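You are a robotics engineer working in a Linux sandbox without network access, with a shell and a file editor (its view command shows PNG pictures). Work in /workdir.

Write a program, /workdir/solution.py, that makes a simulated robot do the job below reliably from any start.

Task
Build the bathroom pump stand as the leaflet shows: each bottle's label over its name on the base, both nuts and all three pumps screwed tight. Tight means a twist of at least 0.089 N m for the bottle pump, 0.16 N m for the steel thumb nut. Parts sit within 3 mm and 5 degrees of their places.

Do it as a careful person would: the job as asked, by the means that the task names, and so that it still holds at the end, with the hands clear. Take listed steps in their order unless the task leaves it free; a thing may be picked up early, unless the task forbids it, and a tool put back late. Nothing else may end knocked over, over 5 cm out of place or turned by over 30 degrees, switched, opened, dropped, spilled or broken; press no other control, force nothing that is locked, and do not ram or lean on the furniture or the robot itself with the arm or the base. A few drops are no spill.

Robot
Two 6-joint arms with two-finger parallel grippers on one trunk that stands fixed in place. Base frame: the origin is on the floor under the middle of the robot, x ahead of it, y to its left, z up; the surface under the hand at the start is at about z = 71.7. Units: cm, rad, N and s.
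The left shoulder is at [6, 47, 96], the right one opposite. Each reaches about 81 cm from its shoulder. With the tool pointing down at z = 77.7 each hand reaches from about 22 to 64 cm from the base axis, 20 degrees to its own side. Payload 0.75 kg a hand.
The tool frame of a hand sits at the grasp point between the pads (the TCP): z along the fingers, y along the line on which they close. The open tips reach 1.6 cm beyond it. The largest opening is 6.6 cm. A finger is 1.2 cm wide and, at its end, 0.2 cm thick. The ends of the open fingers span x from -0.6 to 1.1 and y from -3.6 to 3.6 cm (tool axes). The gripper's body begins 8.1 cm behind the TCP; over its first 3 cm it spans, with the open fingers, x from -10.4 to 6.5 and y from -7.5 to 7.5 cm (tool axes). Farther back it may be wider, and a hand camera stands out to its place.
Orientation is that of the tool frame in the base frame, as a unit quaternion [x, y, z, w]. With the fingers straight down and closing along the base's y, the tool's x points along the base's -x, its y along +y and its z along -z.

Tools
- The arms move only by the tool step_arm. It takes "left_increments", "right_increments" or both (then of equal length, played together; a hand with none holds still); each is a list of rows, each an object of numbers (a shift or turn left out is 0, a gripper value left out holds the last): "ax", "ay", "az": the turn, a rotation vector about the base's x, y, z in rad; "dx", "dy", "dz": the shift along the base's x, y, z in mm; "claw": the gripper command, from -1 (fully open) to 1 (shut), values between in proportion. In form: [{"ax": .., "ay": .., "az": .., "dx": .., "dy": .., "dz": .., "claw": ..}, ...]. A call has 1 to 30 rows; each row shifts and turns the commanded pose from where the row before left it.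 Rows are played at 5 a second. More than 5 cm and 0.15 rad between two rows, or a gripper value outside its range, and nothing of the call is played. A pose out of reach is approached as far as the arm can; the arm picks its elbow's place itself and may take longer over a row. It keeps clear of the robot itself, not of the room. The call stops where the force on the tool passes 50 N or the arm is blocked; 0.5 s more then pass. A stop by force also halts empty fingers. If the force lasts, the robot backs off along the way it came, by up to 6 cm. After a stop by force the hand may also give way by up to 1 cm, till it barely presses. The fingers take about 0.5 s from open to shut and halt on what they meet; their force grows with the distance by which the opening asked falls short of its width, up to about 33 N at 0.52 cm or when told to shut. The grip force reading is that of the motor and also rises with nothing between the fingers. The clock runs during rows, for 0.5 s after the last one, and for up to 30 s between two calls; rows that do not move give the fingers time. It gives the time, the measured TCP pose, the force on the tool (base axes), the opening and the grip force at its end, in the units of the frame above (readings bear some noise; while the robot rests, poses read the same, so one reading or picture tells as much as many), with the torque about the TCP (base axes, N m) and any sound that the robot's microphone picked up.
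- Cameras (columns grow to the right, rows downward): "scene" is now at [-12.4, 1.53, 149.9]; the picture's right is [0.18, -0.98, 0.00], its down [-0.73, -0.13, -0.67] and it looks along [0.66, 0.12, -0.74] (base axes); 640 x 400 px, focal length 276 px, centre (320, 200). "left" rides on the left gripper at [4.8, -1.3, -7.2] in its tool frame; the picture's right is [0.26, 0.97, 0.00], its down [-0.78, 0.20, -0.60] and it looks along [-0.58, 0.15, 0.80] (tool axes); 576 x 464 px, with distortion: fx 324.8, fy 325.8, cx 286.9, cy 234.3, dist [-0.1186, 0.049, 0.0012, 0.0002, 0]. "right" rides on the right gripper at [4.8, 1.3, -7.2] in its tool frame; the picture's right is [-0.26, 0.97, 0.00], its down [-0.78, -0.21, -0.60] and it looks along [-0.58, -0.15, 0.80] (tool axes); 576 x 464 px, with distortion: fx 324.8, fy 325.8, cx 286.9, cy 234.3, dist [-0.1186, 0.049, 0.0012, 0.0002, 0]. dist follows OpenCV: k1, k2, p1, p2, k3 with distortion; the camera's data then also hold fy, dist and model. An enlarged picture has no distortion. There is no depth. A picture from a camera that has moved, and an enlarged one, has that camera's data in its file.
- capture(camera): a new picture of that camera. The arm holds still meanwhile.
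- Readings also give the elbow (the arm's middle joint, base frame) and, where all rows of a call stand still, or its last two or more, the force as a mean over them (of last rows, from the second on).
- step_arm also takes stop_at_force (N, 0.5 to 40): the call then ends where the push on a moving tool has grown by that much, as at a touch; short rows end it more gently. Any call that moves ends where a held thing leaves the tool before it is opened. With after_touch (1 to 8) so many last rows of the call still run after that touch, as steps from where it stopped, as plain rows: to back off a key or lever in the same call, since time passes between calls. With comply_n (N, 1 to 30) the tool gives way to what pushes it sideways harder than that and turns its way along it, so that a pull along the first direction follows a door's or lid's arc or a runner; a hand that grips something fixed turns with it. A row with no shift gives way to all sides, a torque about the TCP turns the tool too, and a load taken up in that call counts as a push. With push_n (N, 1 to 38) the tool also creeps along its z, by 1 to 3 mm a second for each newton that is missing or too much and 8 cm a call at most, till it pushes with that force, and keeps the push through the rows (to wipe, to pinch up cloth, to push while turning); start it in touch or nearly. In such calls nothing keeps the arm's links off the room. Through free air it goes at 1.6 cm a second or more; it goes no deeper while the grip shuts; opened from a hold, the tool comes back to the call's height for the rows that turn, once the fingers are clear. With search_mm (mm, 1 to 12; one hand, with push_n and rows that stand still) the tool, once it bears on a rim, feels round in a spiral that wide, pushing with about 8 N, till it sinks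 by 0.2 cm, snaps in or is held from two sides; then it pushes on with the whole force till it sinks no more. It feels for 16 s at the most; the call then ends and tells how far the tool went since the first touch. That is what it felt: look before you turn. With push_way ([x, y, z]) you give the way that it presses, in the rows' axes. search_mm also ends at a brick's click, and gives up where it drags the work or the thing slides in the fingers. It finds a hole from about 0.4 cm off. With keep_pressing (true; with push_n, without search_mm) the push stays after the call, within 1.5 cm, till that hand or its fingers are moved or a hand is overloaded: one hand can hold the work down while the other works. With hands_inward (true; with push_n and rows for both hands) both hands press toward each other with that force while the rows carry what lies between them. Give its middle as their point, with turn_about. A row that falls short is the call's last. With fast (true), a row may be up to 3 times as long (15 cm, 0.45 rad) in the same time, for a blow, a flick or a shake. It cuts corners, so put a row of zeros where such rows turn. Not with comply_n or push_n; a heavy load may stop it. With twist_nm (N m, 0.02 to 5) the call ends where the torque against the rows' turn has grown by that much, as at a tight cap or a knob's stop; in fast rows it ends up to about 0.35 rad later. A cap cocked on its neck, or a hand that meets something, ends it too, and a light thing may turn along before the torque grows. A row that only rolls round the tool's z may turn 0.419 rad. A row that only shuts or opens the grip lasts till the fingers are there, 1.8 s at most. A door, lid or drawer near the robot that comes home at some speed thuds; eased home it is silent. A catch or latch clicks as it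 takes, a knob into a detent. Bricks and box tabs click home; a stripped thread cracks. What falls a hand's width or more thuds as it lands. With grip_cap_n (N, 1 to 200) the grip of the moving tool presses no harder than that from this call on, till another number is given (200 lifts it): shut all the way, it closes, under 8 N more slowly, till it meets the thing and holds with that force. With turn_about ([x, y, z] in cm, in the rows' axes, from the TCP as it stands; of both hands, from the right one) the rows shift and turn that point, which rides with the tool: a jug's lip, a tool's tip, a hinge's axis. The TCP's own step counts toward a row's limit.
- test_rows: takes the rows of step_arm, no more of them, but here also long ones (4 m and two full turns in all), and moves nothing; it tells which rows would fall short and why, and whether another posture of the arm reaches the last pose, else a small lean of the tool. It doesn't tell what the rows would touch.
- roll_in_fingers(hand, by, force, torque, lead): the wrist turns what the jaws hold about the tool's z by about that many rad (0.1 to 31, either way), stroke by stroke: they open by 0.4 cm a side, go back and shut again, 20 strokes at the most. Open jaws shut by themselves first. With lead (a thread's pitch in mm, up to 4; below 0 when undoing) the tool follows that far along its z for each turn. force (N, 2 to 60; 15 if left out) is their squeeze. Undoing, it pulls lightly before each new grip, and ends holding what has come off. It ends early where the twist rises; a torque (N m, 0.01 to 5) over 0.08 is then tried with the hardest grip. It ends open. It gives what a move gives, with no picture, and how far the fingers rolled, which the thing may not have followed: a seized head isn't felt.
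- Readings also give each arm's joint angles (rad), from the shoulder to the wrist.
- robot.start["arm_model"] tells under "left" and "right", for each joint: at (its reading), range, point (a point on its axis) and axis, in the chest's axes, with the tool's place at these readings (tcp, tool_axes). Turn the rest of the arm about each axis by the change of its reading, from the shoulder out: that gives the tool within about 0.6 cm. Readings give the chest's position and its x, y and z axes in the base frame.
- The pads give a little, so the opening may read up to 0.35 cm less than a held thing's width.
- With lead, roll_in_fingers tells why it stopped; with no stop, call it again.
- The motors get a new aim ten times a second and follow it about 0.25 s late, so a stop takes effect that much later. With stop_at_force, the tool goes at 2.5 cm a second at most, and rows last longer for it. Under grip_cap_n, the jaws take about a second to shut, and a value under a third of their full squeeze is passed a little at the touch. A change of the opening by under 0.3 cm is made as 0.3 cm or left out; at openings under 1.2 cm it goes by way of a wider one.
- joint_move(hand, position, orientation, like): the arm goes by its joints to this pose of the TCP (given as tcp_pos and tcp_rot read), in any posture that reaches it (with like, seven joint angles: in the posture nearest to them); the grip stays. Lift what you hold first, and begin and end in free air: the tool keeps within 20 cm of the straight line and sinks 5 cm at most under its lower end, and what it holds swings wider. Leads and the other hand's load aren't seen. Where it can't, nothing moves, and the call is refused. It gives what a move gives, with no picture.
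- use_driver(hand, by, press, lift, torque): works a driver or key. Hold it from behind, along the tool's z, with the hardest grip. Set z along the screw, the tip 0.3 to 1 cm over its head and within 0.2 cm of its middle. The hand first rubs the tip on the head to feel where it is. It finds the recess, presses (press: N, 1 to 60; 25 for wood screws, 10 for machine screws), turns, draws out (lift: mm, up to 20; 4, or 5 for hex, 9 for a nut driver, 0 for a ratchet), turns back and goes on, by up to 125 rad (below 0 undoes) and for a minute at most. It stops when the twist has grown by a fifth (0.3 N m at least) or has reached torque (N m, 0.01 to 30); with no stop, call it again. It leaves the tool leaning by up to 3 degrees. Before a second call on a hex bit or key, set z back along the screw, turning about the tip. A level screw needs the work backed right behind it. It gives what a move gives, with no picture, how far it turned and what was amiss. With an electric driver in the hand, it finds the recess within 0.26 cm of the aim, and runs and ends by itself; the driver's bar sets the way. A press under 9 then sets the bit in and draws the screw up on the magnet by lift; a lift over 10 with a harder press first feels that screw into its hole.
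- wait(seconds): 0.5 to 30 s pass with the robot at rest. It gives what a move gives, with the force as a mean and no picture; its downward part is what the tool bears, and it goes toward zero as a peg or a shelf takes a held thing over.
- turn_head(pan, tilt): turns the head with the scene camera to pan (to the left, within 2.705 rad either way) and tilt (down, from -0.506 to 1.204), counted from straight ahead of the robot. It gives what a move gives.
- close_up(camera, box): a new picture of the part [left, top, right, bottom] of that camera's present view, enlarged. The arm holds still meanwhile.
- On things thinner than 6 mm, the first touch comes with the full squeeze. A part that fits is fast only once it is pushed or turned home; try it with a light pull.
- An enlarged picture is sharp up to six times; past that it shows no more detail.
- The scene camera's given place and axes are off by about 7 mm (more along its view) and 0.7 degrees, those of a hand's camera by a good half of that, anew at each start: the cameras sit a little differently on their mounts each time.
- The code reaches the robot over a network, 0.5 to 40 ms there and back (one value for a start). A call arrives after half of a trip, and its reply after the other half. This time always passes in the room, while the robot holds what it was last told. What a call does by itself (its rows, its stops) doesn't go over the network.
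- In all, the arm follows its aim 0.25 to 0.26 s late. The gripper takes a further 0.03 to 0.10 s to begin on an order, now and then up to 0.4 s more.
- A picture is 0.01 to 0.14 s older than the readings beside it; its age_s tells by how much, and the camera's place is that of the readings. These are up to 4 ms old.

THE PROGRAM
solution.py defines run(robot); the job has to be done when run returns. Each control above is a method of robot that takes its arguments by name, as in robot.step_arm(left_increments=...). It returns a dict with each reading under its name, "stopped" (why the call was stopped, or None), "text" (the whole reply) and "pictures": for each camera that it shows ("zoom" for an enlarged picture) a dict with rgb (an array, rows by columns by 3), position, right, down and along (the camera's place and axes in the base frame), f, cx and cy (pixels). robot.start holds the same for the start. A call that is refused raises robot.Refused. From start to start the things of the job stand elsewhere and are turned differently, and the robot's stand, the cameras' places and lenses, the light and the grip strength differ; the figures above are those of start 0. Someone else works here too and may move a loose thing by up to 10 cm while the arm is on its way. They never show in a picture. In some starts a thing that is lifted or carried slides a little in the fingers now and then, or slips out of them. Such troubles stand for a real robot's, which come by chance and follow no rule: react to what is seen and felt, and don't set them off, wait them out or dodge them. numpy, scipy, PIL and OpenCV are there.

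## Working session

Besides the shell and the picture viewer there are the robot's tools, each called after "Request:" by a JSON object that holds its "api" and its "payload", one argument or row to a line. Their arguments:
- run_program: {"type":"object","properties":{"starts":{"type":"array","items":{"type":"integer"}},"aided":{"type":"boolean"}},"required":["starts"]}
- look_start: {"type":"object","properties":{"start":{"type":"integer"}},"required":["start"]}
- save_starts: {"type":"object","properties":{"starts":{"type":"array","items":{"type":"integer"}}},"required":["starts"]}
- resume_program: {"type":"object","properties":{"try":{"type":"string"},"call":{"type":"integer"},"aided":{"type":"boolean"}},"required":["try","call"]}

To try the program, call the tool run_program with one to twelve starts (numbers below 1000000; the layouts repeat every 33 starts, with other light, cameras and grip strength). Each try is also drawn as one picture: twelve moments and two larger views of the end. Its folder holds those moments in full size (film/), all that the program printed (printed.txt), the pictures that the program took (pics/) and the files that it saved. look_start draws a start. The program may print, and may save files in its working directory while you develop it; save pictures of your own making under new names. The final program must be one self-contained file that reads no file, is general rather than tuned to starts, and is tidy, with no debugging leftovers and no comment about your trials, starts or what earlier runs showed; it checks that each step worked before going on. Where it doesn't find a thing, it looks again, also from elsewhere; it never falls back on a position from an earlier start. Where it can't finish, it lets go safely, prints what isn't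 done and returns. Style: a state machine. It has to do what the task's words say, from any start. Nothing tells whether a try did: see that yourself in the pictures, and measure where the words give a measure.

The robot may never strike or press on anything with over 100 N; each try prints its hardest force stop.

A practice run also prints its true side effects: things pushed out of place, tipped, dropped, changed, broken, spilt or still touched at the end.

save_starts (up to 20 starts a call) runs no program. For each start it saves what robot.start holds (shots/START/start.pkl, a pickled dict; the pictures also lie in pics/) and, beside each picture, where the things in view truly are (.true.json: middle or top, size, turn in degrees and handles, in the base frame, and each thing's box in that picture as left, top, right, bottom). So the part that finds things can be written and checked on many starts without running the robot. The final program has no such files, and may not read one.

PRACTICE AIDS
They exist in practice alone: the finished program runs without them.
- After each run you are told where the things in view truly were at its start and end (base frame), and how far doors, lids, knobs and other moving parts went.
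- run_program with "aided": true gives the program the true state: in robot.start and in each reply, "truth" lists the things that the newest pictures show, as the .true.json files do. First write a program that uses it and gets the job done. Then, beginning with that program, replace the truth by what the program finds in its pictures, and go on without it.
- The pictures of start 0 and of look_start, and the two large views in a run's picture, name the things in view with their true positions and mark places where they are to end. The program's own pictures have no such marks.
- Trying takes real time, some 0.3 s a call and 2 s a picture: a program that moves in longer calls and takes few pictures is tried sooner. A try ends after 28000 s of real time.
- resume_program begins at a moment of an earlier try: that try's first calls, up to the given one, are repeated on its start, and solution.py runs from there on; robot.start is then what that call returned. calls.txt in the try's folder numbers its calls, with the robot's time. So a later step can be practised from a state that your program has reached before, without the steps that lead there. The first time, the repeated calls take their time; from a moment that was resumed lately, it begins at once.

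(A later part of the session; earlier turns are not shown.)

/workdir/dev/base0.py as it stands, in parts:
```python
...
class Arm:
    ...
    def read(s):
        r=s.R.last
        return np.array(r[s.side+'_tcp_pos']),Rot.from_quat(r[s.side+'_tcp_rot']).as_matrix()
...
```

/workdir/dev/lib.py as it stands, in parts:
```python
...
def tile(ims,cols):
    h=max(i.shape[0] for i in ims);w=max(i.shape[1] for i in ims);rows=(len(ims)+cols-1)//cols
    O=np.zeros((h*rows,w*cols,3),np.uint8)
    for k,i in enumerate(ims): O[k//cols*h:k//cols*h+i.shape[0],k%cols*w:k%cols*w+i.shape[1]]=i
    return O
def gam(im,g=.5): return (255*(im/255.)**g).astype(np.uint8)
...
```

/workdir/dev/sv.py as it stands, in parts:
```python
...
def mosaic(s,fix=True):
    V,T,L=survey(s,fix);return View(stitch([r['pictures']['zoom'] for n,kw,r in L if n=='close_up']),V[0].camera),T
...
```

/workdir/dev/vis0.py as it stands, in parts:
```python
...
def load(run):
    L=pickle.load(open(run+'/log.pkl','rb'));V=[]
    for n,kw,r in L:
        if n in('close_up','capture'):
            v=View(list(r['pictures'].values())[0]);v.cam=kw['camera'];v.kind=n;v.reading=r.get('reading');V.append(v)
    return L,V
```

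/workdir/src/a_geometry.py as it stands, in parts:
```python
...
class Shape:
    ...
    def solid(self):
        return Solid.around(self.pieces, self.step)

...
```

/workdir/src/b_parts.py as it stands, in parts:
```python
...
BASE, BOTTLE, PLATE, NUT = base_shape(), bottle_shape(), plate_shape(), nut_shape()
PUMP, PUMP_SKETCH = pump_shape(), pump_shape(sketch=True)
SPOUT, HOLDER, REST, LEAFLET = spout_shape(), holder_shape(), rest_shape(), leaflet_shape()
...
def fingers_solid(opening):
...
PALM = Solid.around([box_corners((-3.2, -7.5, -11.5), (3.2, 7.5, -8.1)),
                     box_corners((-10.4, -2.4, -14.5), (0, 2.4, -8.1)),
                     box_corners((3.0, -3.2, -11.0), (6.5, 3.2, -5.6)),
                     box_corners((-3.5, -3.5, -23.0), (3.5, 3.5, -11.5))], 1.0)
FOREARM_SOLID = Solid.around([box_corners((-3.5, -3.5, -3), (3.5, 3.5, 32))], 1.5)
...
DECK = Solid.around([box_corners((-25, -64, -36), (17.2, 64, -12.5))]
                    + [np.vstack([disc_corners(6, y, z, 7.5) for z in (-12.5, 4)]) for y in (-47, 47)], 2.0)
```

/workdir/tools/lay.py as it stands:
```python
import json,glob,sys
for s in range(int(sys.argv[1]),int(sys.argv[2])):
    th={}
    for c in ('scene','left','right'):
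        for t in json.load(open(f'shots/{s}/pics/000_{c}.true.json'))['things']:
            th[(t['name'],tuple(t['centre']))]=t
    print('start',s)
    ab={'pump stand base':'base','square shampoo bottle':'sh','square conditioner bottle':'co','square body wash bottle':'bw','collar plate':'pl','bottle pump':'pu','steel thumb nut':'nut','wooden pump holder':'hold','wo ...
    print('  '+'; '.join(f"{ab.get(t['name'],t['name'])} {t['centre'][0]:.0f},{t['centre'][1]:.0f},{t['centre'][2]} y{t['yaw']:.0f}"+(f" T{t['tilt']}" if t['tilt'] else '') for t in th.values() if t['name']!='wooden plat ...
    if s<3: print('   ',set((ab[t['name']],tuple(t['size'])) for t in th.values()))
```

View /workdir/start0/pics/000_scene.png

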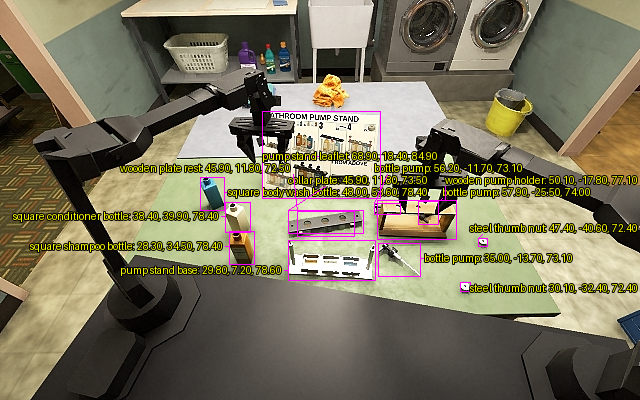

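```bash
cd /workdir && for f in dev/x3.py dev/x4.py dev/x5.py dev/x6.py dev/x7.py dev/s_4.py dev/s_5.py; do echo "## $f"; cat $f; done
```

```text
## dev/x3.py
def run(robot):
    R,rig,B,sc=setup(robot);A,Rt=rig.arms
    try:
        Rt.follow(Rt.sweep(Rt.q,PARK))
        B=refit_base(rig,A,B);placed=[]
        for k,(x,y,yaw),mode in((0,(28.3,34.5,-80),'body'),(1,(38.4,39.9,166),'body'),(2,(48,53.6,44),'body')):
            M=truth0(x,y,0,yaw)
            V=lookat(rig,A,put(M,(0,0,8)),30,[-30,50]);f=Fit(BOTTLE,M,V,FLAT);print('bottle',k,f.quality.round(2),difference(f.pose,M));M=f.pose
            D=B@shift((k-1)*6.25,0,.8);best=None
            for a in(0,PI):
                G=shift(z=10.9 if mode=='body' else 13.45)@turn_z(a)@DOWN@shift(-PAD_X if mode=='neck' else -.1)
                qs=[A.solve(m@G) for m in(M,D)]
                if all(q is not None for q in qs):
                    c=max(abs(q[5]) for q in qs)
                    if best is None or c<best[0]: best=c,G
            G=best[1];T=M@G
            goto(A,shift(z=7)@T);straight(A,T,2);A.steer(shift(z=1),T@shift(z=1),LW,.1)
            A.set_opening(0);A.play([{'dx':0.}]);print(' open',A.opening,rig.reply['left_grip_force'],'moved',difference(A.tool,T))
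            H=inv(A.tool)@M
            straight(A,shift(z=3)@T,1);straight(A,shift(z=16)@T,3)
            v=hview(rig,A,(0,0,576,464),what='held');s=sview(rig,sc,put(A.tool@H,(0,0,7)),10,what='held')
            f=Fit(BOTTLE,A.tool@H,[v],[.3,.3,.3,.05,.05,.05]);print(' held',f.quality.round(2),f.count,difference(f.pose,A.tool@H))
            H=inv(A.tool)@f.pose;T=D@inv(H)
            goto(A,shift(z=15)@T);straight(A,shift(z=3.2)@T,2);e=seat(rig,A,H,D,(1.9,1.4),LW)
            if e[2]>.3: raise Exception('blocked')
            A.set_opening(6.6 if mode=='body' else 4);A.take_stock();straight(A,shift(z=8)@T,2);A.set_opening(6.6)
            v=hview(rig,A,(0,0,576,464),what='after');f=Fit(BOTTLE,D,[v],[.3,.3,.3,.05,.05,.05],others=placed+[BASE.solid.at(B)]);print(' after',f.quality.round(2),to_vector(inv(D)@f.pose))
            placed.append(BOTTLE.solid.at(D));straight(A,shift(z=15)@T,3)
        B=refit_base(rig,A,B,placed)
        M=truth0(45.9,11.8,1.58,-69)
        V=lookat(rig,A,put(M,(0,0,0)),34,[20,90]);f=Fit(PLATE,M,V,[1,1,.3,1e-3,1e-3,.1],others=placed);print('plate',f.quality.round(2),difference(f.pose,M));M=f.pose
        G=shift(z=1.35)@DOWN@shift(-PAD_X);T=M@G;D=B@shift(z=12)
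        goto(A,shift(z=15)@T);straight(A,T,2);A.steer(shift(z=1),T@shift(z=1),LW,.1)
        A.set_opening(0);A.play([{'dx':0.}]);print(' open',A.opening,rig.reply['left_grip_force'],'moved',difference(A.tool,T))
        H=inv(A.tool)@M
        straight(A,shift(z=3)@T,1);straight(A,shift(z=16)@T,3)
        v=hview(rig,A,(0,0,576,464),what='held');f=Fit(PLATE,A.tool@H,[v],[.3,.3,.3,.05,.05,.05]);print(' held',f.quality.round(2),f.count,difference(f.pose,A.tool@H))
        H=inv(A.tool)@f.pose;T=D@inv(H)
        goto(A,shift(z=5)@T);straight(A,shift(z=3)@T,1);sview(rig,sc,put(D,(0,0,0)),10,what='over');e=seat(rig,A,H,D,(2.0,1.8),LP,3);sview(rig,sc,put(D,(0,0,0)),10,what='over')
        if e[2]>.5: raise Exception('blocked')
        A.set_opening(6.6);A.take_stock();straight(A,shift(z=10)@T,2)
        v=hview(rig,A,(0,0,576,464),what='after');f=Fit(PLATE,D,[v],[.3,.3,.3,.05,.05,.05]);print(' after',f.quality.round(2),to_vector(inv(D)@f.pose))
    finally:
        R.save()
## dev/x4.py
def tq(rig,A): return np.array(rig.reply[A.side+'_wrist_torque'])
def run(robot):
    R,rig,B,sc=setup(robot);Lf,A=rig.arms
    try:
        Lf.follow(Lf.sweep(Lf.q,PARK))
        M=truth0(30.1,-32.4,0,0)
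        V=lookat(rig,A,put(M,(0,0,1)),20,[0,70]);f=Fit(NUT,M,V,[1,1,.1,1e-3,1e-3,1e-3],(30,20,10,6,4,3));print('nut',f.quality.round(2),difference(f.pose,M));M=f.pose
        G=shift(z=1.9)@turn_z(.5)@DOWN;T=M@G;A.set_opening(4)
        goto(A,shift(z=5)@T);straight(A,shift(z=.5)@T,2);A.steer(shift(z=1),T@shift(z=1),LN,.08)
        A.set_opening(0);A.play([{'dx':0.}]);print(' open',A.opening,rig.reply['right_grip_force'],'moved',difference(A.tool,T))
        H=inv(A.tool)@M
        straight(A,shift(z=18)@T,3)
        v=hview(rig,A,(200,130,380,275),what='held');f=Fit(NUT,A.tool@H,[v],[.2,.2,.1,.05,.05,1e-3],(30,20,10,6,4,3));print(' held',f.quality.round(2),f.count,to_vector(inv(A.tool)@f.pose@DOWN))
        H=inv(A.tool)@f.pose
        V=lookat(rig,A,put(B,(6,0,12)),26,[60,-20],25,60);f=Fit(PLATE,B@shift(z=12),V,[.3,.3,.2,1e-3,1e-3,.01]);print('plate',f.quality.round(2),to_vector(inv(B@shift(z=12))@f.pose))
        D=B@shift(11.6,0,12.5)
        for yaw in np.arange(0,2*PI,.1):
            q=A.solve(D@turn_z(yaw)@inv(H))
            if q is not None and q[5]<-2.6: D=D@turn_z(yaw);break
        T=D@inv(H);goto(A,shift(z=5)@T);straight(A,shift(z=2.3)@T,1)
        v=hview(rig,A,(200,130,380,275),what='held');sview(rig,sc,put(D,(0,0,1)),4,what='held')
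        for k in range(4):
            n=len(R.log);A.steer(H,shift(z=1.7)@D,LN,.05,8);print('  steer',len(R.log)-n,to_vector(inv(D)@A.tool@H))
            v=hview(rig,A,(200,130,380,275),what='held')
            e=to_vector(inv(D)@A.press(H,shift(z=.3)@D,LN,.25));print('  z',e,frc(rig,A),said(rig.reply),len(R.log)-1)
            v=hview(rig,A,(200,130,380,275),what='held');sview(rig,sc,put(D,(0,0,1)),4,what='held')
            if norm(e[:2])<.06 or e[2]<1: break
            A.press(H,shift(z=1.8)@D,LN);A.take_stock()
        for k in range(5):
            q=A.true_joints(A.goal);A.follow([q+[0,0,0,0,0,.37*j] for j in(1,2,3)],free=False,fast=True);print('  turn',to_vector(inv(D)@A.tool@H)[:3],A.q[5].round(2),tq(rig,A),said(rig.reply))
        v=hview(rig,A,(200,130,380,275),what='held');sview(rig,sc,put(D,(0,0,1)),4,what='held')
    finally:
        R.save()
## dev/x5.py
def run(robot):
    R,rig,B,sc=setup(robot);Lf,A=rig.arms;B=shift(-.05,-.1)@B
    try:
        D=B@shift(6.25,0,13.65)@turn_z(rad(14));H=shift(z=1.0)@DOWN
        straight(A,shift(z=4)@A.tool,2);A.set_opening(4.2)
        z=0;done=False
        for k in range(7):
            best=None
            for a in(PI/2,-PI/2):
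                G=turn_z(a)@shift(z=2.2)@DOWN;q=A.solve(D@G)
                if q is not None and (best is None or q[5]<best[0]): best=q[5],G
            G=best[1];H=inv(G)
            goto(A,shift(z=5)@D@G,fast=True);v=hview(rig,A,(150,100,430,325),what='held');s=sview(rig,sc,put(D,(0,0,1)),5,what='held')
            f=Fit(PUMP,D,[v,s],[.1,.1,.3,.02,.02,.2],(16,10,6,4,3),stand(B));print('fit',f.quality.round(2),to_vector(inv(B@shift(6.25,0,12.8))@f.pose))
            straight(A,shift(z=.5)@D@G,1);A.steer(H,D,LN,.08);A.set_opening(0);q0=A.q[5];out=[f'w{A.opening}'];A.press(H,shift(z=-.4)@D,LN)
            while A.goal[5]<2.8:
                r=roll(A,min(2.85,A.goal[5]+(.6 if k<1 else .2)),.3);out.append(f'{A.reading[5]:.2f}:{(inv(B)@A.tool@H)[2,3]:.2f}:{tq(rig,A)[2]:.2f}'+''.join(said(r)))
                if tq(rig,A)[2]>.3: done=True;break
            print(' '.join(out),len(R.log)-1)
            if done: break
            D=pose(put(B,(6.25,0,(inv(B)@A.tool@H)[2,3])),(D@turn_z(q0-A.q[5]))[:3,:3])
            A.set_opening(4.2);A.take_stock();straight(A,shift(z=5)@A.tool,2)
        hview(rig,A,(150,100,430,325),what='held');sview(rig,sc,put(D,(0,0,1)),5,what='held')
    finally:
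        R.save()
## dev/x6.py
def run(robot):
    R,rig,B,sc=setup(robot);Lf,A=rig.arms;B=shift(-.05,-.1)@B
    try:
        D=B@shift(6.25,0,13.65)@turn_z(rad(14));H=shift(z=1.0)@DOWN
        straight(A,shift(z=4)@A.tool,2);A.set_opening(4.2)
        z=0;done=False;total=0
        for k in range(8):
            best=None
            for a in(PI/2,-PI/2):
                G=turn_z(a)@shift(z=2.4)@DOWN;q=A.solve(D@G)
                if q is not None and (best is None or q[5]<best[0]): best=q[5],G
            G=best[1];H=inv(G)
            goto(A,shift(z=5)@D@G,fast=True)
            straight(A,shift(z=.3)@D@G,1);A.steer(H,D,LN,.08);A.set_opening(0,grip_cap_n=12);q0=A.q[5];out=[f'w{A.opening} g{rig.reply["right_grip_force"]}'];A.press(H,shift(z=-.3)@D,LN)
            if 0:
                for j in range(5):
                    r=roll(A,A.goal[5]-.3,.3);out.append(f'{A.reading[5]:.2f}:{(inv(B)@A.tool@H)[2,3]:.2f}:{tq(rig,A)[2]:.2f}'+''.join(said(r)))
            while A.goal[5]<2.8:
                r=roll(A,min(2.85,A.goal[5]+(.9 if total<8 else .15)),.3);out.append(f'{A.reading[5]:.2f}:{(inv(B)@A.tool@H)[2,3]:.2f}:{tq(rig,A)[2]:.2f}'+''.join(said(r)))
                if tq(rig,A)[2]>.27: done=True;break
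            total+=A.q[5]-q0
            print(' '.join(out),len(R.log)-1,'total',total)
            if done: break
            D=pose(put(B,(6.25,0,(inv(B)@A.tool@H)[2,3])),(D@turn_z(q0-A.q[5]))[:3,:3])
            A.set_opening(4.2);A.take_stock();straight(A,shift(z=5.3)@A.tool,2)
        hview(rig,A,(150,100,430,325),what='held')
        for cap in(12,20,200):
            A.set_opening(0,grip_cap_n=cap);out=[f'cap{cap} g{rig.reply["right_grip_force"]} {tq(rig,A)[2]:.2f}']
            for j in range(5):
                r=roll(A,A.goal[5]+.04,.3);out.append(f'{A.reading[5]:.2f}:{tq(rig,A)[2]:.2f}'+''.join(said(r)))
            print(' '.join(out));hview(rig,A,(150,100,430,325),what='held')
        out=[]
        for j in range(10):
            r=roll(A,A.goal[5]-.03,.3);out.append(f'{A.reading[5]:.2f}:{tq(rig,A)[2]:.2f}'+''.join(said(r)))
        print(' '.join(out));hview(rig,A,(150,100,430,325),what='held')
    finally:
        R.save()
## dev/x7.py
def run(robot):
    R,rig,B,sc=setup(robot);Lf,A=rig.arms;B=shift(-.05,-.1)@B
    try:
        D=B@shift(6.25,0,13.65)@turn_z(rad(14));H=shift(z=1.0)@DOWN
        straight(A,shift(z=4)@A.tool,2);A.set_opening(4.2)
        z=0;done=False;total=0
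        for k in range(8):
            best=None
            for a in(PI/2,-PI/2):
                G=turn_z(a)@shift(z=2.4)@DOWN;q=A.solve(D@G)
                if q is not None and (best is None or (q[5]<best[0])==(k>0)): best=q[5],G
            G=best[1];H=inv(G)
            goto(A,shift(z=5)@D@G,fast=True)
            straight(A,shift(z=.3)@D@G,1);A.steer(H,D,LN,.08);A.set_opening(0,grip_cap_n=15);out=[f'w{A.opening} g{rig.reply["right_grip_force"]}']
            if k==0:
                for z in(.4,.8,1.2,1.6):
                    e=A.press(H,shift(z=z)@D,LN);out.append(f'up{(inv(B)@e)[2,3]:.2f}:{frc(rig,A)[2]}'+''.join(said(rig.reply)));sview(rig,sc,put(D,(0,0,-3)),8,what='held')
                for j in range(5):
                    r=roll(A,A.goal[5]-.3,.3);out.append(f'{A.reading[5]:.2f}:{(inv(B)@A.tool@H)[2,3]:.2f}:{tq(rig,A)[2]:.2f}'+''.join(said(r)))
                D=pose(D[:3,3],(D@turn_z(1.5))[:3,:3]);sview(rig,sc,put(D,(0,0,-3)),8,what='held')
            q0=A.q[5];e=A.press(H,shift(z=-.3)@D,LN);out.append(f'down{(inv(B)@e)[2,3]:.2f}')
            while A.goal[5]<2.8:
                r=roll(A,min(2.85,A.goal[5]+(.9 if total+A.q[5]-q0<9 else .3)),.3);out.append(f'{A.reading[5]:.2f}:{(inv(B)@A.tool@H)[2,3]:.2f}:{tq(rig,A)[2]:.2f}'+''.join(said(r)))
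                if tq(rig,A)[2]>.27: done=True;break
            total+=A.q[5]-q0
            print(' '.join(out),len(R.log)-1,'total',total)
            if done: break
            D=pose(put(B,(6.25,0,(inv(B)@A.tool@H)[2,3])),(D@turn_z(q0-A.q[5]))[:3,:3])
            A.set_opening(4.2);A.take_stock();straight(A,shift(z=5.3)@A.tool,2)
        A.set_opening(4.2);A.take_stock();straight(A,shift(z=5.3)@A.tool,2)
        sview(rig,sc,put(D,(0,0,-3)),8,what='held')
    finally:
        R.save()
## dev/s_4.py
__name__='x';exec(open('/workdir/dev/sv.py').read())
ZONE=((20,-62),(80,20));I=np.eye(4)
LY=shift(z=1.4)@turn_y(PI/2)@shift(z=1)@turn_z(PI)
def pump(tt,rt,rings,nd,tn=20,spout=False):
    shape=Shape(.4)
    for low,high,radius,count,tone in((TUBE_END,-2.6,.22,tn,tt),(-2.2,0,.56,5,tt),(0,1.6,1.5,5,-1),(1.6,3.3,.44,3,-1),(3.3,4.4,1.03,3,-1)):
        shape.cylinder(0,0,low,high,radius,16 if radius>1 else 8);shape.rod((0,0,low),(0,0,high),radius,count,tone)
    for z,radius,count in((0,1.5,rings),(1.6,1.5,rings),(3.3,1.03,rings*2//3),(4.4,1.03,rings*2//3)):
        if rings: shape.ring(0,0,z,radius,count,rt)
    shape.dark=np.vstack([disc_corners(0,0,z,r,nd) for z,r in((.5,.9),(1.1,.9),(3.9,.5))]) if nd else np.zeros((0,3))
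    return shape
D=[]
for s in range(20):
    v,T=mosaic(s);z=foot(T['base'][0])[2,3]
    O=[PLATFORM]+[sh.solid.at(foot(t)) for k,sh in(('base',BASE),('pl',PLATE),('sh',BOTTLE),('co',BOTTLE),('bw',BOTTLE),('leaf',LEAFLET),('hold',HOLDER)) for t in T.get(k,[]) if t['tilt']<3]
    light=cv2.erode(v.smooth.max(2),np.ones((5,5)));light=cv2.dilate(light,np.ones((5,5)));v.dark=np.clip(2.5-light/(0.24*np.percentile(light[::4,::4],70)),0,1).astype(np.float32)
    if s in(2,4,7,9,10,12,19): continue
    D.append((s,v,T,z,O,Chart(v,ZONE,z,O)))
for name,sh in dict(a=pump(1,-1,24,6),b=pump(1,-1,12,4),c=pump(1,0,12,4),d=pump(1,-1,0,4),e=pump(0,0,12,4),f=pump(1,-1,12,0),g=pump(1,-1,12,2)).items():
    R=[];W=[]
    for s,v,T,z,O,C in D:
        c=candidates(sh,turned(LY,2*PI,.05),[C],10);P=[pump_truth(t) for t in T['pu']];used=set()
        for M,t in zip(P,T['pu']):
            if t['tilt']!=90 or v.shows(put(M,spaced((0,0,-9),(0,0,4),1)),O).mean()<.7: continue
            b=[sc for sc,m in c if norm(v.project(m[:3,3])-v.project(M[:3,3]))<6 and angle_between(m[:3,2],M[:3,2])<.09];R.append(max(b+[0]))
        W.append(max([0]+[sc for sc,m in c if min(norm(m[:2,3]-M[:2,3]) for M in P)>5]))
    print(name,np.sort(R)[:14].round(2),np.median(R).round(2),len(R),'wrong',np.sort(W)[::-1][:6].round(2))
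## dev/s_5.py
__name__='x';exec(open('/workdir/dev/sv.py').read())
def patch(v,M,k,O,n=(40,56)):
    F=M@turn_z(k*PI/2);c=put(F,(0,-2.3,5.8));cos=unit(v.eye-c)@-F[:3,1]
    if cos<.15: return None
    x,z=np.meshgrid(np.linspace(-1.55,1.55,n[0]),np.linspace(8.0,3.6,n[1]));P=put(F,np.stack([x,0*x-2.3,z],-1))
    vis=v.shows(P[::8,::8].reshape(-1,3),O).mean()
    if vis<.9: return None
    return cos,v.sample(v.project(P))
ims=[];R=[]
for s in range(20):
    v,T=mosaic(s);z=foot(T['base'][0])[2,3]
    S={k:BOTTLE.solid.at(foot(T[k][0])) for k in('sh','co','bw') if k in T};row=[]
    for k in S:
        t=T[k][0]
        if t['tilt']>3: continue
        O=[DECK.at(shift(z=96)),BASE.solid.at(foot(T['base'][0]))]+[S[j] for j in S if j!=k];f=Fit(BOTTLE,foot(t),[v],UPRIGHT,.5,O);M=f.pose
        c=np.vstack([v.look_up(put(M@turn_z(a*PI/2),[(x,-2.3,z) for x in(-1.2,0,1.2) for z in(9.3,10.2)]),O+[BOTTLE.solid.at(M)]) for a in range(4) if len(v.look_up(put(M@turn_z(a*PI/2),[(x,-2.3,z) for x in(-1.2,0,1.2) for z in(9.3,10.2)]),O+[BOTTLE.solid.at(M)]))] or [np.ones(3)])
        row.append(f'{k} q{f.quality:.2f} w{np.median((c[:,0]-c[:,2])/(c[:,0]+c[:,2]+10)):5.2f}')
        for a in range(4):
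            p=patch(v,M,a,O)
            if p:
                g=np.log(p[1].sum(2)+30);g=cv2.blur(g,(7,1));e=cv2.morphologyEx(g,cv2.MORPH_BLACKHAT,np.ones((11,1)));m=np.sqrt((e**2).mean())
                R.append((a==0,k,p[0],m,s));im=p[1][...,::-1].astype(np.uint8).copy();cv2.putText(im,f'{m*100:.1f}',(0,10),0,.35,(0,0,255) if a==0 else(255,0,0),1);ims.append(im)
    print(s,row)
for lab in(True,False): print(lab,' '.join(f'{k}:{c:.2f}:{m*100:.1f}' for l,k,c,m,s in sorted(R,key=lambda r:r[3]*(1 if lab else -1))[:999] if l==lab)[:330])
cv2.imwrite('v/a.png',cv2.resize(tile(ims,24),None,fx=1.6,fy=1.6))
```

```bash
cd /workdir && python3 tools/lay.py 0 20; ls dev/cache v | head -80
```

```text
start 0
  base 30,7,78.6 y-84; sh 28,34,78.4 y-80; co 38,40,78.4 y166; bw 48,54,78.4 y44; pl 46,12,73.5 y-69; pu 58,-26,74.0 y-126 T90; pu 56,-12,73.1 y-173 T90; pu 35,-14,73.1 y141 T90; nut 47,-41,72.4 y93; nut 30,-32,72.4 y-94; hold 50,-18,77.1 y-82; leaf 69,18,84.9 y-85
    {('leaf', (42.0, 19.3, 26.5)), ('sh', (4.6, 4.6, 13.4)), ('co', (4.6, 4.6, 13.4)), ('nut', (2.4, 2.4, 1.4)), ('rest', (19.2, 6.4, 1.6)), ('pu', (3.0, 4.4, 14.2)), ('hold', (22.4, 9.0, 10.8)), ('bw', (4.6, 4.6, 13.4)), ('base', (25.6, 6.8, 13.8)), ('pl', (25.6, 4.8, 0.5))}
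start 1
  base 28,16,77.9 y90; sh 50,47,77.7 y113; co 38,15,77.7 y85; bw 33,36,77.7 y-136; pl 47,3,72.9 y-85; pu 29,-20,72.9 y95 T98; pu 33,-1,72.3 y37 T90; pu 24,-7,72.3 y-175 T90; nut 53,-13,71.7 y59; nut 30,-21,71.7 y-4; hold 52,-28,76.4 y-89; leaf 66,13,84.3 y-88
    {('leaf', (42.0, 19.3, 26.5)), ('sh', (4.6, 4.6, 13.4)), ('co', (4.6, 4.6, 13.4)), ('nut', (2.4, 2.4, 1.4)), ('rest', (19.2, 6.4, 1.6)), ('pu', (3.0, 4.4, 14.2)), ('hold', (22.4, 9.0, 10.8)), ('bw', (4.6, 4.6, 13.4)), ('base', (25.6, 6.8, 13.8)), ('pl', (25.6, 4.8, 0.5))}
start 2
  base 35,0,78.6 y-76; sh 57,28,78.4 y-92; co 34,20,78.4 y-53; bw 45,19,78.4 y-22; pl 55,-3,73.6 y-81; pu 39,-18,73.2 y-19 T90; pu 31,-42,73.2 y30 T90; pu 49,-52,73.2 y-50 T90; nut 52,-20,72.4 y55; nut 29,-55,72.4 y-160; hold 44,-42,82.9 y75 T90; leaf 73,-15,85.0 y-109
    {('leaf', (42.0, 19.3, 26.5)), ('sh', (4.6, 4.6, 13.4)), ('co', (4.6, 4.6, 13.4)), ('nut', (2.4, 2.4, 1.4)), ('rest', (19.2, 6.4, 1.6)), ('pu', (3.0, 4.4, 14.2)), ('hold', (22.4, 9.0, 10.8)), ('bw', (4.6, 4.6, 13.4)), ('base', (25.6, 6.8, 13.8)), ('pl', (25.6, 4.8, 0.5))}
start 3
  base 34,17,79.4 y-70; sh 72,28,79.1 y80; co 56,22,79.1 y-113; bw 46,44,79.1 y170; pl 52,4,74.3 y-97; pu 42,-13,73.7 y136 T90; pu 35,-27,73.7 y83 T90; pu 35,-17,73.7 y143 T90; nut 33,-18,73.1 y45; nut 39,-43,73.1 y39; hold 48,-28,77.8 y-97; leaf 70,-5,85.7 y-88
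start 4
  base 34,8,78.5 y72; sh 43,28,78.2 y125; co 51,39,78.2 y150; bw 34,37,78.2 y-92; pl 54,10,73.4 y-76; pu 40,4,73.0 y137 T90; pu 57,-7,73.1 y74 T91; pu 38,-3,73.0 y64 T90; nut 52,-44,72.2 y97; nut 51,-7,72.2 y141; hold 61,-21,76.9 y-76
start 5
  base 27,-4,79.5 y-86; sh 44,43,79.3 y11; co 39,14,79.3 y34; bw 41,22,79.3 y8; pl 53,3,74.4 y-69; pu 38,-12,73.9 y68 T90; pu 33,-38,73.9 y3 T90; pu 33,-31,74.1 y50 T90; nut 56,-47,73.3 y109; nut 58,-14,73.3 y-55; hold 50,-30,78.0 y-88; leaf 72,-8,85.9 y-87
start 6
  base 41,-4,79.4 y-87; sh 29,12,79.1 y56; co 26,23,79.1 y-148; bw 30,33,79.1 y99; pl 55,8,74.3 y-90; pu 47,-28,73.6 y135 T84; pu 51,-47,73.7 y170 T90; pu 43,-43,73.7 y116 T90; nut 60,-13,73.1 y75; nut 41,-38,73.1 y-99; hold 57,-33,77.8 y-84; leaf 76,13,85.7 y-83
start 7
  base 39,9,78.8 y106; sh 58,48,78.6 y130; co 35,28,78.6 y65; bw 44,29,78.6 y31; pl 58,9,73.8 y-90; pu 68,-22,73.4 y145 T90; pu 42,-22,73.4 y60 T90; pu 50,-32,73.2 y-87 T90; nut 50,-1,72.6 y-82; nut 32,-16,72.6 y-101; leaf 80,16,85.2 y-81
start 8
  base 44,19,79.8 y-105; sh 72,33,79.5 y91; co 58,56,79.5 y-135; bw 58,32,79.5 y47; pl 53,-3,74.7 y-96; pu 31,-4,74.1 y79 T90; pu 52,-50,74.1 y-33 T90; pu 58,-18,74.3 y-45 T90; nut 57,-14,73.5 y-94; nut 26,-1,73.5 y-178; hold 48,-34,78.2 y-96; leaf 73,-5,86.1 y-96
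start 9
  base 38,7,78.2 y-79; sh 57,27,78.0 y-91; co 36,29,78.0 y21; bw 51,56,78.0 y169; pl 58,5,73.2 y-92; pu 58,-32,72.8 y28 T90; pu 43,-20,72.8 y39 T90; pu 47,-29,72.8 y-86 T90; nut 27,-34,72.0 y63; nut 30,-11,72.0 y60; hold 52,-28,76.7 y-95
start 10
  base 32,15,78.1 y77; sh 60,6,77.8 y73; co 52,44,77.8 y12; bw 57,32,77.8 y20; pl 47,8,73.0 y-68; pu 34,-12,72.6 y-166 T90; pu 32,-37,72.6 y56 T90; nut 44,-21,71.8 y4; nut 37,-24,71.8 y34; hold 54,-31,76.5 y-95
start 11
  base 33,-3,79.9 y129; sh 25,19,79.7 y-178; co 37,46,79.7 y-69; bw 24,26,79.7 y29; pl 49,4,74.8 y-65; pu 45,-39,74.2 y-127 T90; pu 70,-34,74.2 y-42 T90; pu 50,-13,74.0 y-82 T87; nut 45,-17,73.7 y-36; nut 40,-27,73.7 y-48; leaf 67,19,86.2 y-76; hold 60,-28,78.4 y-96
start 12
  base 37,5,78.6 y-96; sh 53,40,78.4 y-52; co 24,25,78.4 y110; bw 39,33,78.4 y-154; pl 48,2,73.5 y-96; pu 34,-18,73.2 y105 T90; pu 33,-58,73.2 y142 T90; pu 29,-18,73.2 y-87 T90; nut 46,-28,72.4 y162; nut 36,-22,72.4 y114; leaf 63,-24,84.9 y-99; hold 28,-44,82.9 y91 T90
start 13
  base 32,4,79.3 y-92; sh 46,33,79.1 y-156; co 31,38,79.1 y-158; bw 33,30,79.1 y113; pl 44,4,74.2 y-80; pu 50,-18,74.7 y10 T90; pu 40,-18,73.9 y-94 T90; pu 42,-33,74.7 y168 T90; nut 23,1,73.1 y151; nut 31,-15,73.1 y55; hold 46,-22,77.8 y-80; leaf 65,2,85.7 y-74
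start 14
  base 30,10,79.6 y95; sh 24,30,79.4 y-6; co 41,48,79.4 y86; bw 43,25,79.4 y-119; pl 43,5,74.5 y-68; pu 40,-25,74.0 y-143 T84; pu 37,-12,75.5 y-21 T100; pu 42,-18,75.0 y-175 T90; nut 37,-18,73.4 y152; nut 36,-6,73.4 y-22; hold 44,-23,78.1 y-97; leaf 69,7,85.9 y-87
start 15
  base 25,19,78.1 y128; sh 35,64,77.9 y-173; co 37,50,73.5 y-50 T90; bw 46,31,74.9 y-149 T107; pl 41,30,73.0 y-59; pu 45,-13,73.5 y169 T90; pu 42,-27,72.6 y165 T89; pu 55,-25,72.6 y-45 T90; nut 47,11,71.9 y114; nut 59,12,71.9 y-106; leaf 62,33,84.4 y-59; hold 49,-12,76.6 y-78
start 16
  base 26,13,79.2 y-114; sh 23,62,79.0 y-80; co 34,36,79.0 y-70; bw 47,57,79.0 y-17; pl 50,18,74.1 y-81; pu 34,-23,73.8 y52 T90; pu 35,-12,73.8 y179 T90; nut 61,-22,73.0 y-140; nut 36,-40,73.0 y-71; hold 52,-17,77.7 y-78; leaf 70,19,85.6 y-82
start 17
  base 41,9,78.1 y-79; sh 49,28,77.9 y119; co 34,34,77.9 y29; bw 48,42,77.9 y167; pl 54,11,73.0 y-79; pu 39,-13,72.7 y1 T90; pu 58,-26,73.5 y-98 T90; pu 48,4,72.7 y163 T90; nut 28,5,71.9 y-24; nut 70,-30,71.9 y-113; hold 52,-25,76.6 y-74; leaf 69,18,84.5 y-80
start 18
  base 37,-9,78.2 y-101; sh 26,16,78.0 y-89; co 53,43,78.0 y126; bw 52,26,78.0 y104; pl 50,7,73.1 y-96; pu 62,-18,73.6 y-40 T90; pu 47,-42,72.5 y-152 T90; pu 69,-21,72.5 y59 T81; nut 37,-38,72.0 y-149; hold 60,-28,76.7 y-74; leaf 72,8,84.6 y-74
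start 19
  base 36,21,78.8 y-104; sh 48,23,78.6 y103; co 50,38,78.6 y98; bw 48,47,78.6 y92; pl 49,-1,73.7 y-83; pu 59,-25,73.1 y79 T90; pu 27,-2,73.3 y145 T90; pu 35,-14,73.3 y13 T90; nut 33,-21,72.6 y47; nut 29,-6,72.6 y-164; hold 53,-35,83.1 y99 T90; leaf 68,1,85.1 y-81
dev/cache:
cam0.pkl
cam1.pkl
cam10.pkl
cam11.pkl
cam12.pkl
cam13.pkl
cam14.pkl
cam15.pkl
cam16.pkl
cam17.pkl
cam18.pkl
cam19.pkl
cam2.pkl
cam3.pkl
cam4.pkl
cam5.pkl
cam6.pkl
cam7.pkl
cam8.pkl
cam9.pkl

v:
Ms.pkl
Ms2.pkl
a.png
b.png
c.png
d.png
e.png
f.png
o0
o9
```

```bash
cd /workdir && cat > dev/mos.py <<'E'
__name__='x';exec(open('/workdir/dev/sv.py').read())
ims=[]
for s in map(int,sys.argv[1].split(',')):
    v,T=mosaic(s);im=gam(np.clip(v.rgb[...,::-1],0,255),.8);sc=float(sys.argv[2]);im=cv2.resize(im,None,fx=sc,fy=sc,interpolation=cv2.INTER_AREA);cv2.putText(im,str(s),(5,25),0,.9,(255,0,255),2);ims.append(im)
cv2.imwrite('v/a.png',tile(ims,int(sys.argv[3])));print(ims[0].shape)
E
OMP_NUM_THREADS=1 python3 dev/mos.py 1,3,6,11,13,14,15,17,18,12 .5 2
```

```text
(276, 866, 3)
```

View /workdir/v/a.png

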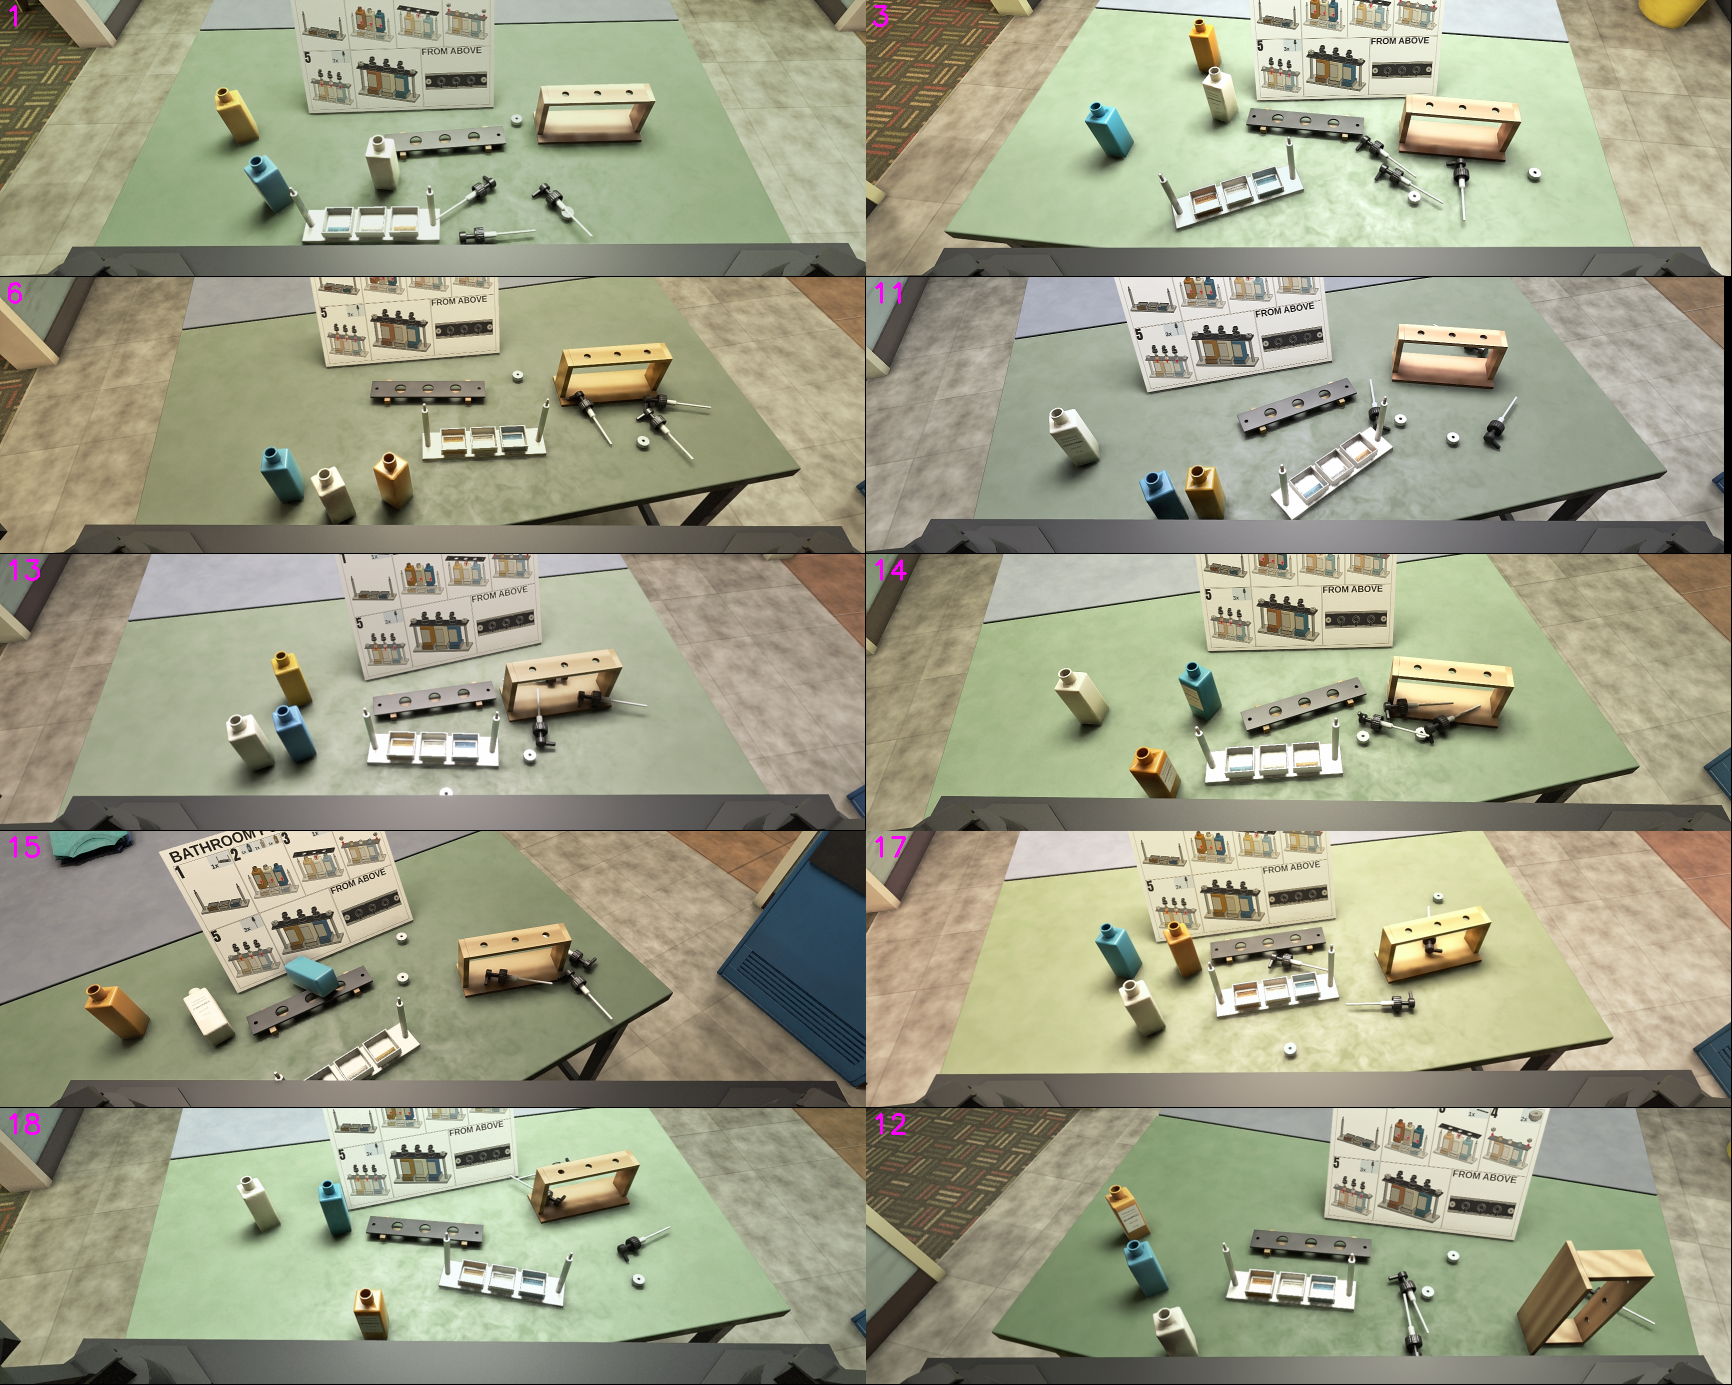

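```bash
cd /workdir && OMP_NUM_THREADS=1 python3 - <<'E'
exec(open('dev/lib.py').read())
seen=set()
for run in sorted(glob.glob('runs/0[12]*_start0')):
    try: L=pickle.load(open(run+'/log.pkl','rb'))
    except Exception as e: continue
    for n,kw,r in L:
        if n=='close_up':
            p=r['pictures']['zoom'];k=(kw['camera'],tuple(np.round(kw['box'],-1)))
            if k not in seen and len(seen)<14: seen.add(k);print(kw['camera'],np.round(kw['box'],1),p['rgb'].shape,round(p['f'],1),round(p['cx'],1),round(p['cy'],1))
L=pickle.load(open('runs/007_start0/log.pkl','rb'))
for n,kw,r in L: print(n,{k:(v if k!='left_increments' and k!='right_increments' else len(v)) for k,v in kw.items()},list(r.get('pictures',{})),[ (p['rgb'].shape,p['f']) for p in r.get('pictures',{}).values()])
print({k:v for k,v in L[0][2]['pictures']['left'].items() if k!='rgb'})
print(len(fingers_solid(4.0).points),len(PALM.points),len(FOREARM_SOLID.points),len(DECK.points),[len(s.solid.points) for s in (BASE,BOTTLE,PLATE,NUT,PUMP,HOLDER,REST,LEAFLET)])
E
cat dev/e5.py; cat dev/s_2.py dev/s_3.py; grep -h -i "side effect" -A2 runs/01[2-9]*/printed.txt | head
```

```text
right [  0.   0. 576. 464.] (461, 576, 3) 301.4 287.0 233.5
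right [160.  60. 416. 266.] (461, 576, 3) 696.0 285.4 391.6
scene [181.1 113.6 390.6 244.5] (400, 640, 3) 843.2 424.3 264.0
scene [281.3  93.8 424.6 183.3] (400, 640, 3) 1232.8 172.8 474.4
scene [281.1  95.9 423.4 184.8] (400, 640, 3) 1241.4 175.0 468.3
scene [  0.   59.9 435.6 356. ] (400, 640, 3) 372.9 432.3 189.3
left [127.   0. 449. 260.] (461, 576, 3) 539.5 286.1 417.0
right [127.   0. 449. 260.] (461, 576, 3) 539.5 286.1 417.0
right [177.  20. 399. 200.] (461, 576, 3) 777.8 285.3 542.8
right [237.  85. 337. 165.] (461, 576, 3) 1788.7 287.4 843.3
left [  0.   0. 576. 464.] (461, 576, 3) 301.4 287.0 233.5
scene [166.9 174.2 289.3 250.7] (400, 640, 3) 1443.3 800.5 134.9
scene [255.5 219.3 363.8 287. ] (400, 640, 3) 1630.9 381.2 -114.0
scene [169.1 149.3 280.1 218.6] (400, 640, 3) 1591.5 870.1 292.5
start {} ['scene', 'right', 'left'] [((400, 640, 3), 276.0), ((464, 576, 3), 324.8), ((464, 576, 3), 324.8)]
step_arm {'left_increments': 1} [] []
step_arm {'left_increments': 16} [] []
step_arm {'right_increments': 2} [] []
step_arm {'right_increments': 21} [] []
turn_head {'pan': 0, 'tilt': 0.95} [] []
capture {'camera': 'scene'} ['scene'] [((400, 640, 3), 276.0)]
close_up {'camera': 'scene', 'box': [38.798285025492476, 100.65892885788726, 235.06495169215916, 223.32559552455393]} ['zoom'] [((400, 640, 3), 899.9)]
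close_up {'camera': 'scene', 'box': [150.27188320981452, 100.65892885788726, 346.53854987648117, 223.32559552455393]} ['zoom'] [((400, 640, 3), 900.4)]
close_up {'camera': 'scene', 'box': [261.74548139413656, 100.65892885788726, 458.01214806080327, 223.32559552455393]} ['zoom'] [((400, 640, 3), 899.9)]
close_up {'camera': 'scene', 'box': [373.2190795784586, 100.65892885788726, 569.4857462451253, 223.32559552455393]} ['zoom'] [((400, 640, 3), 899.9)]
close_up {'camera': 'scene', 'box': [38.798285025492476, 147.62696511915527, 235.06495169215916, 270.29363178582196]} ['zoom'] [((400, 640, 3), 899.8)]
close_up {'camera': 'scene', 'box': [150.27188320981452, 147.62696511915527, 346.53854987648117, 270.29363178582196]} ['zoom'] [((400, 640, 3), 899.8)]
close_up {'camera': 'scene', 'box': [261.74548139413656, 147.62696511915527, 458.01214806080327, 270.29363178582196]} ['zoom'] [((400, 640, 3), 899.8)]
close_up {'camera': 'scene', 'box': [373.2190795784586, 147.62696511915527, 569.4857462451253, 270.29363178582196]} ['zoom'] [((400, 640, 3), 899.8)]
{'position': array([ 35.77,  24.59, 111.4 ]), 'right': array([-0.254,  0.967,  0.017]), 'down': array([0.787, 0.197, 0.584]), 'along': array([ 0.562,  0.161, -0.811]), 'f': 324.8, 'cx': 286.9, 'cy': 234.3, 'fy': 325.8, 'dist': array([-0.119,  0.049,  0.001,  0.   ,  0.   ]), 'model': 'radial', 'age_s': 0.021}
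360 352 132 676 [1156, 480, 204, 120, 552, 452, 196, 247]
def run(robot):
    R=Rec(robot)
    arms={s:JArm(R,s) for s in('left','right')}
    try:
        pc=robot.start['pictures']['scene'];print(pc['position'],pc['f'],pc['rgb'].shape,robot.start['head pan, tilt'],robot.start['chest position'],robot.start['pictures']['left']['f'],robot.start['pictures']['right']['f'],robot.start['left_tcp_pos'],robot.start['right_tcp_pos'])
        for A in arms.values():
            M=A.cmd.copy();M[2,3]=108;c=ik(A.side,M,A.chest)
            if c: A.goq(c[0] if c[0][4]>0 else c[-1])
            A.goq(np.array([-.9,-.6,2.05,0,1.7,0]))
        R.turn_head(pan=0,tilt=.95)
        pc=R.capture(camera='scene')['pictures']['scene']
        P=np.array([[x,y,z] for x in(17,78) for y in(-62,70) for z in(72,86)]);d=P-pc['position'];u=np.c_[d@pc['right'],d@pc['down']]/(d@pc['along'])[:,None]*pc['f']+[pc['cx'],pc['cy']]
        lo=np.maximum(u.min(0),0);hi=np.minimum(u.max(0),[640,400]);z=900/pc['f'];sz=np.array([640,400])/z
        n=np.ceil((hi-lo-sz*.25)/(sz*.75)).astype(int);print(pc['position'],lo,hi,n)
        for y in np.linspace(lo[1],hi[1]-sz[1],n[1]):
            for x in np.linspace(lo[0],hi[0]-sz[0],n[0]):
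                R.close_up(camera='scene',box=[float(a) for a in(x,y,x+sz[0],y+sz[1])])
    finally:
        R.save()
__name__='x';exec(open('/workdir/dev/sv.py').read())
ZONE=((20,-62),(80,68));I=np.eye(4)
LY=shift(z=1.4)@turn_y(PI/2)@shift(z=1);ims=[]
for s in map(int,sys.argv[1:]):
    v,T=mosaic(s);z=foot(T['base'][0])[2,3];C=Chart(v,ZONE,z,[PLATFORM]);c=candidates(PUMP_CORE,turned(LY,2*PI,.06),[C],10)
    for t in T['pu']:
        u=v.project(np.array(t['centre'])).astype(int);im=cv2.resize(v.rgb[...,::-1].astype(np.uint8),None,fx=2,fy=2,interpolation=cv2.INTER_CUBIC)
        b=[m for m in c if norm(put(m[1],(0,0,-2.7))-t['centre'])<2.5]
        if b:
            f=Fit(PUMP_CORE,b[0][1],[v],[.5,.5,.3,.05,.05,.1],(6,4,3,2,2));draw(v,PUMP_CORE,f.pose,im,2)
        sl=np.s_[max(2*u[1]-130,0):2*u[1]+130,2*u[0]-160:2*u[0]+160];im=im[sl].copy()
        if b: cv2.putText(im,f'{b[0][0]:.2f} {f.quality:.2f} z{f.pose[2,3]-z:.1f} {np.degrees(f.pose[2,2]):.0f}',(5,15),0,.5,(0,0,255),1)
        ims+=[im,cv2.cvtColor((255*cv2.resize(v.dark,None,fx=2,fy=2)[sl]).astype(np.uint8),cv2.COLOR_GRAY2BGR)]
cv2.imwrite('v/a.png',tile(ims,6))
__name__='x';exec(open('/workdir/dev/sv.py').read())
ims=[];B=[];Sh=[]
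for s in range(20):
    v,T=mosaic(s);z=foot(T['base'][0])[2,3]
    for t in T['pu']:
        M=pump_truth(t);u=v.project(put(M,(0,0,-1))).astype(int);im=cv2.resize(v.rgb[...,::-1].astype(np.uint8),None,fx=1.5,fy=1.5,interpolation=cv2.INTER_CUBIC)
        sm=v.smooth;neutral=1-(sm.max(2)-sm.min(2))/(.25*sm.max(2)+8)
        if len(ims)<72:
            draw(v,PUMP,M,im,1.5);u=(u*1.5).astype(int);sl=np.s_[max(u[1]-70,0):u[1]+70,u[0]-80:u[0]+80]
            ims+=[im[sl],cv2.cvtColor((255*np.clip(cv2.resize(neutral,None,fx=1.5,fy=1.5)[sl],0,1)).astype(np.uint8),cv2.COLOR_GRAY2BGR)]
cv2.imwrite('v/a.png',tile(ims,12))
```

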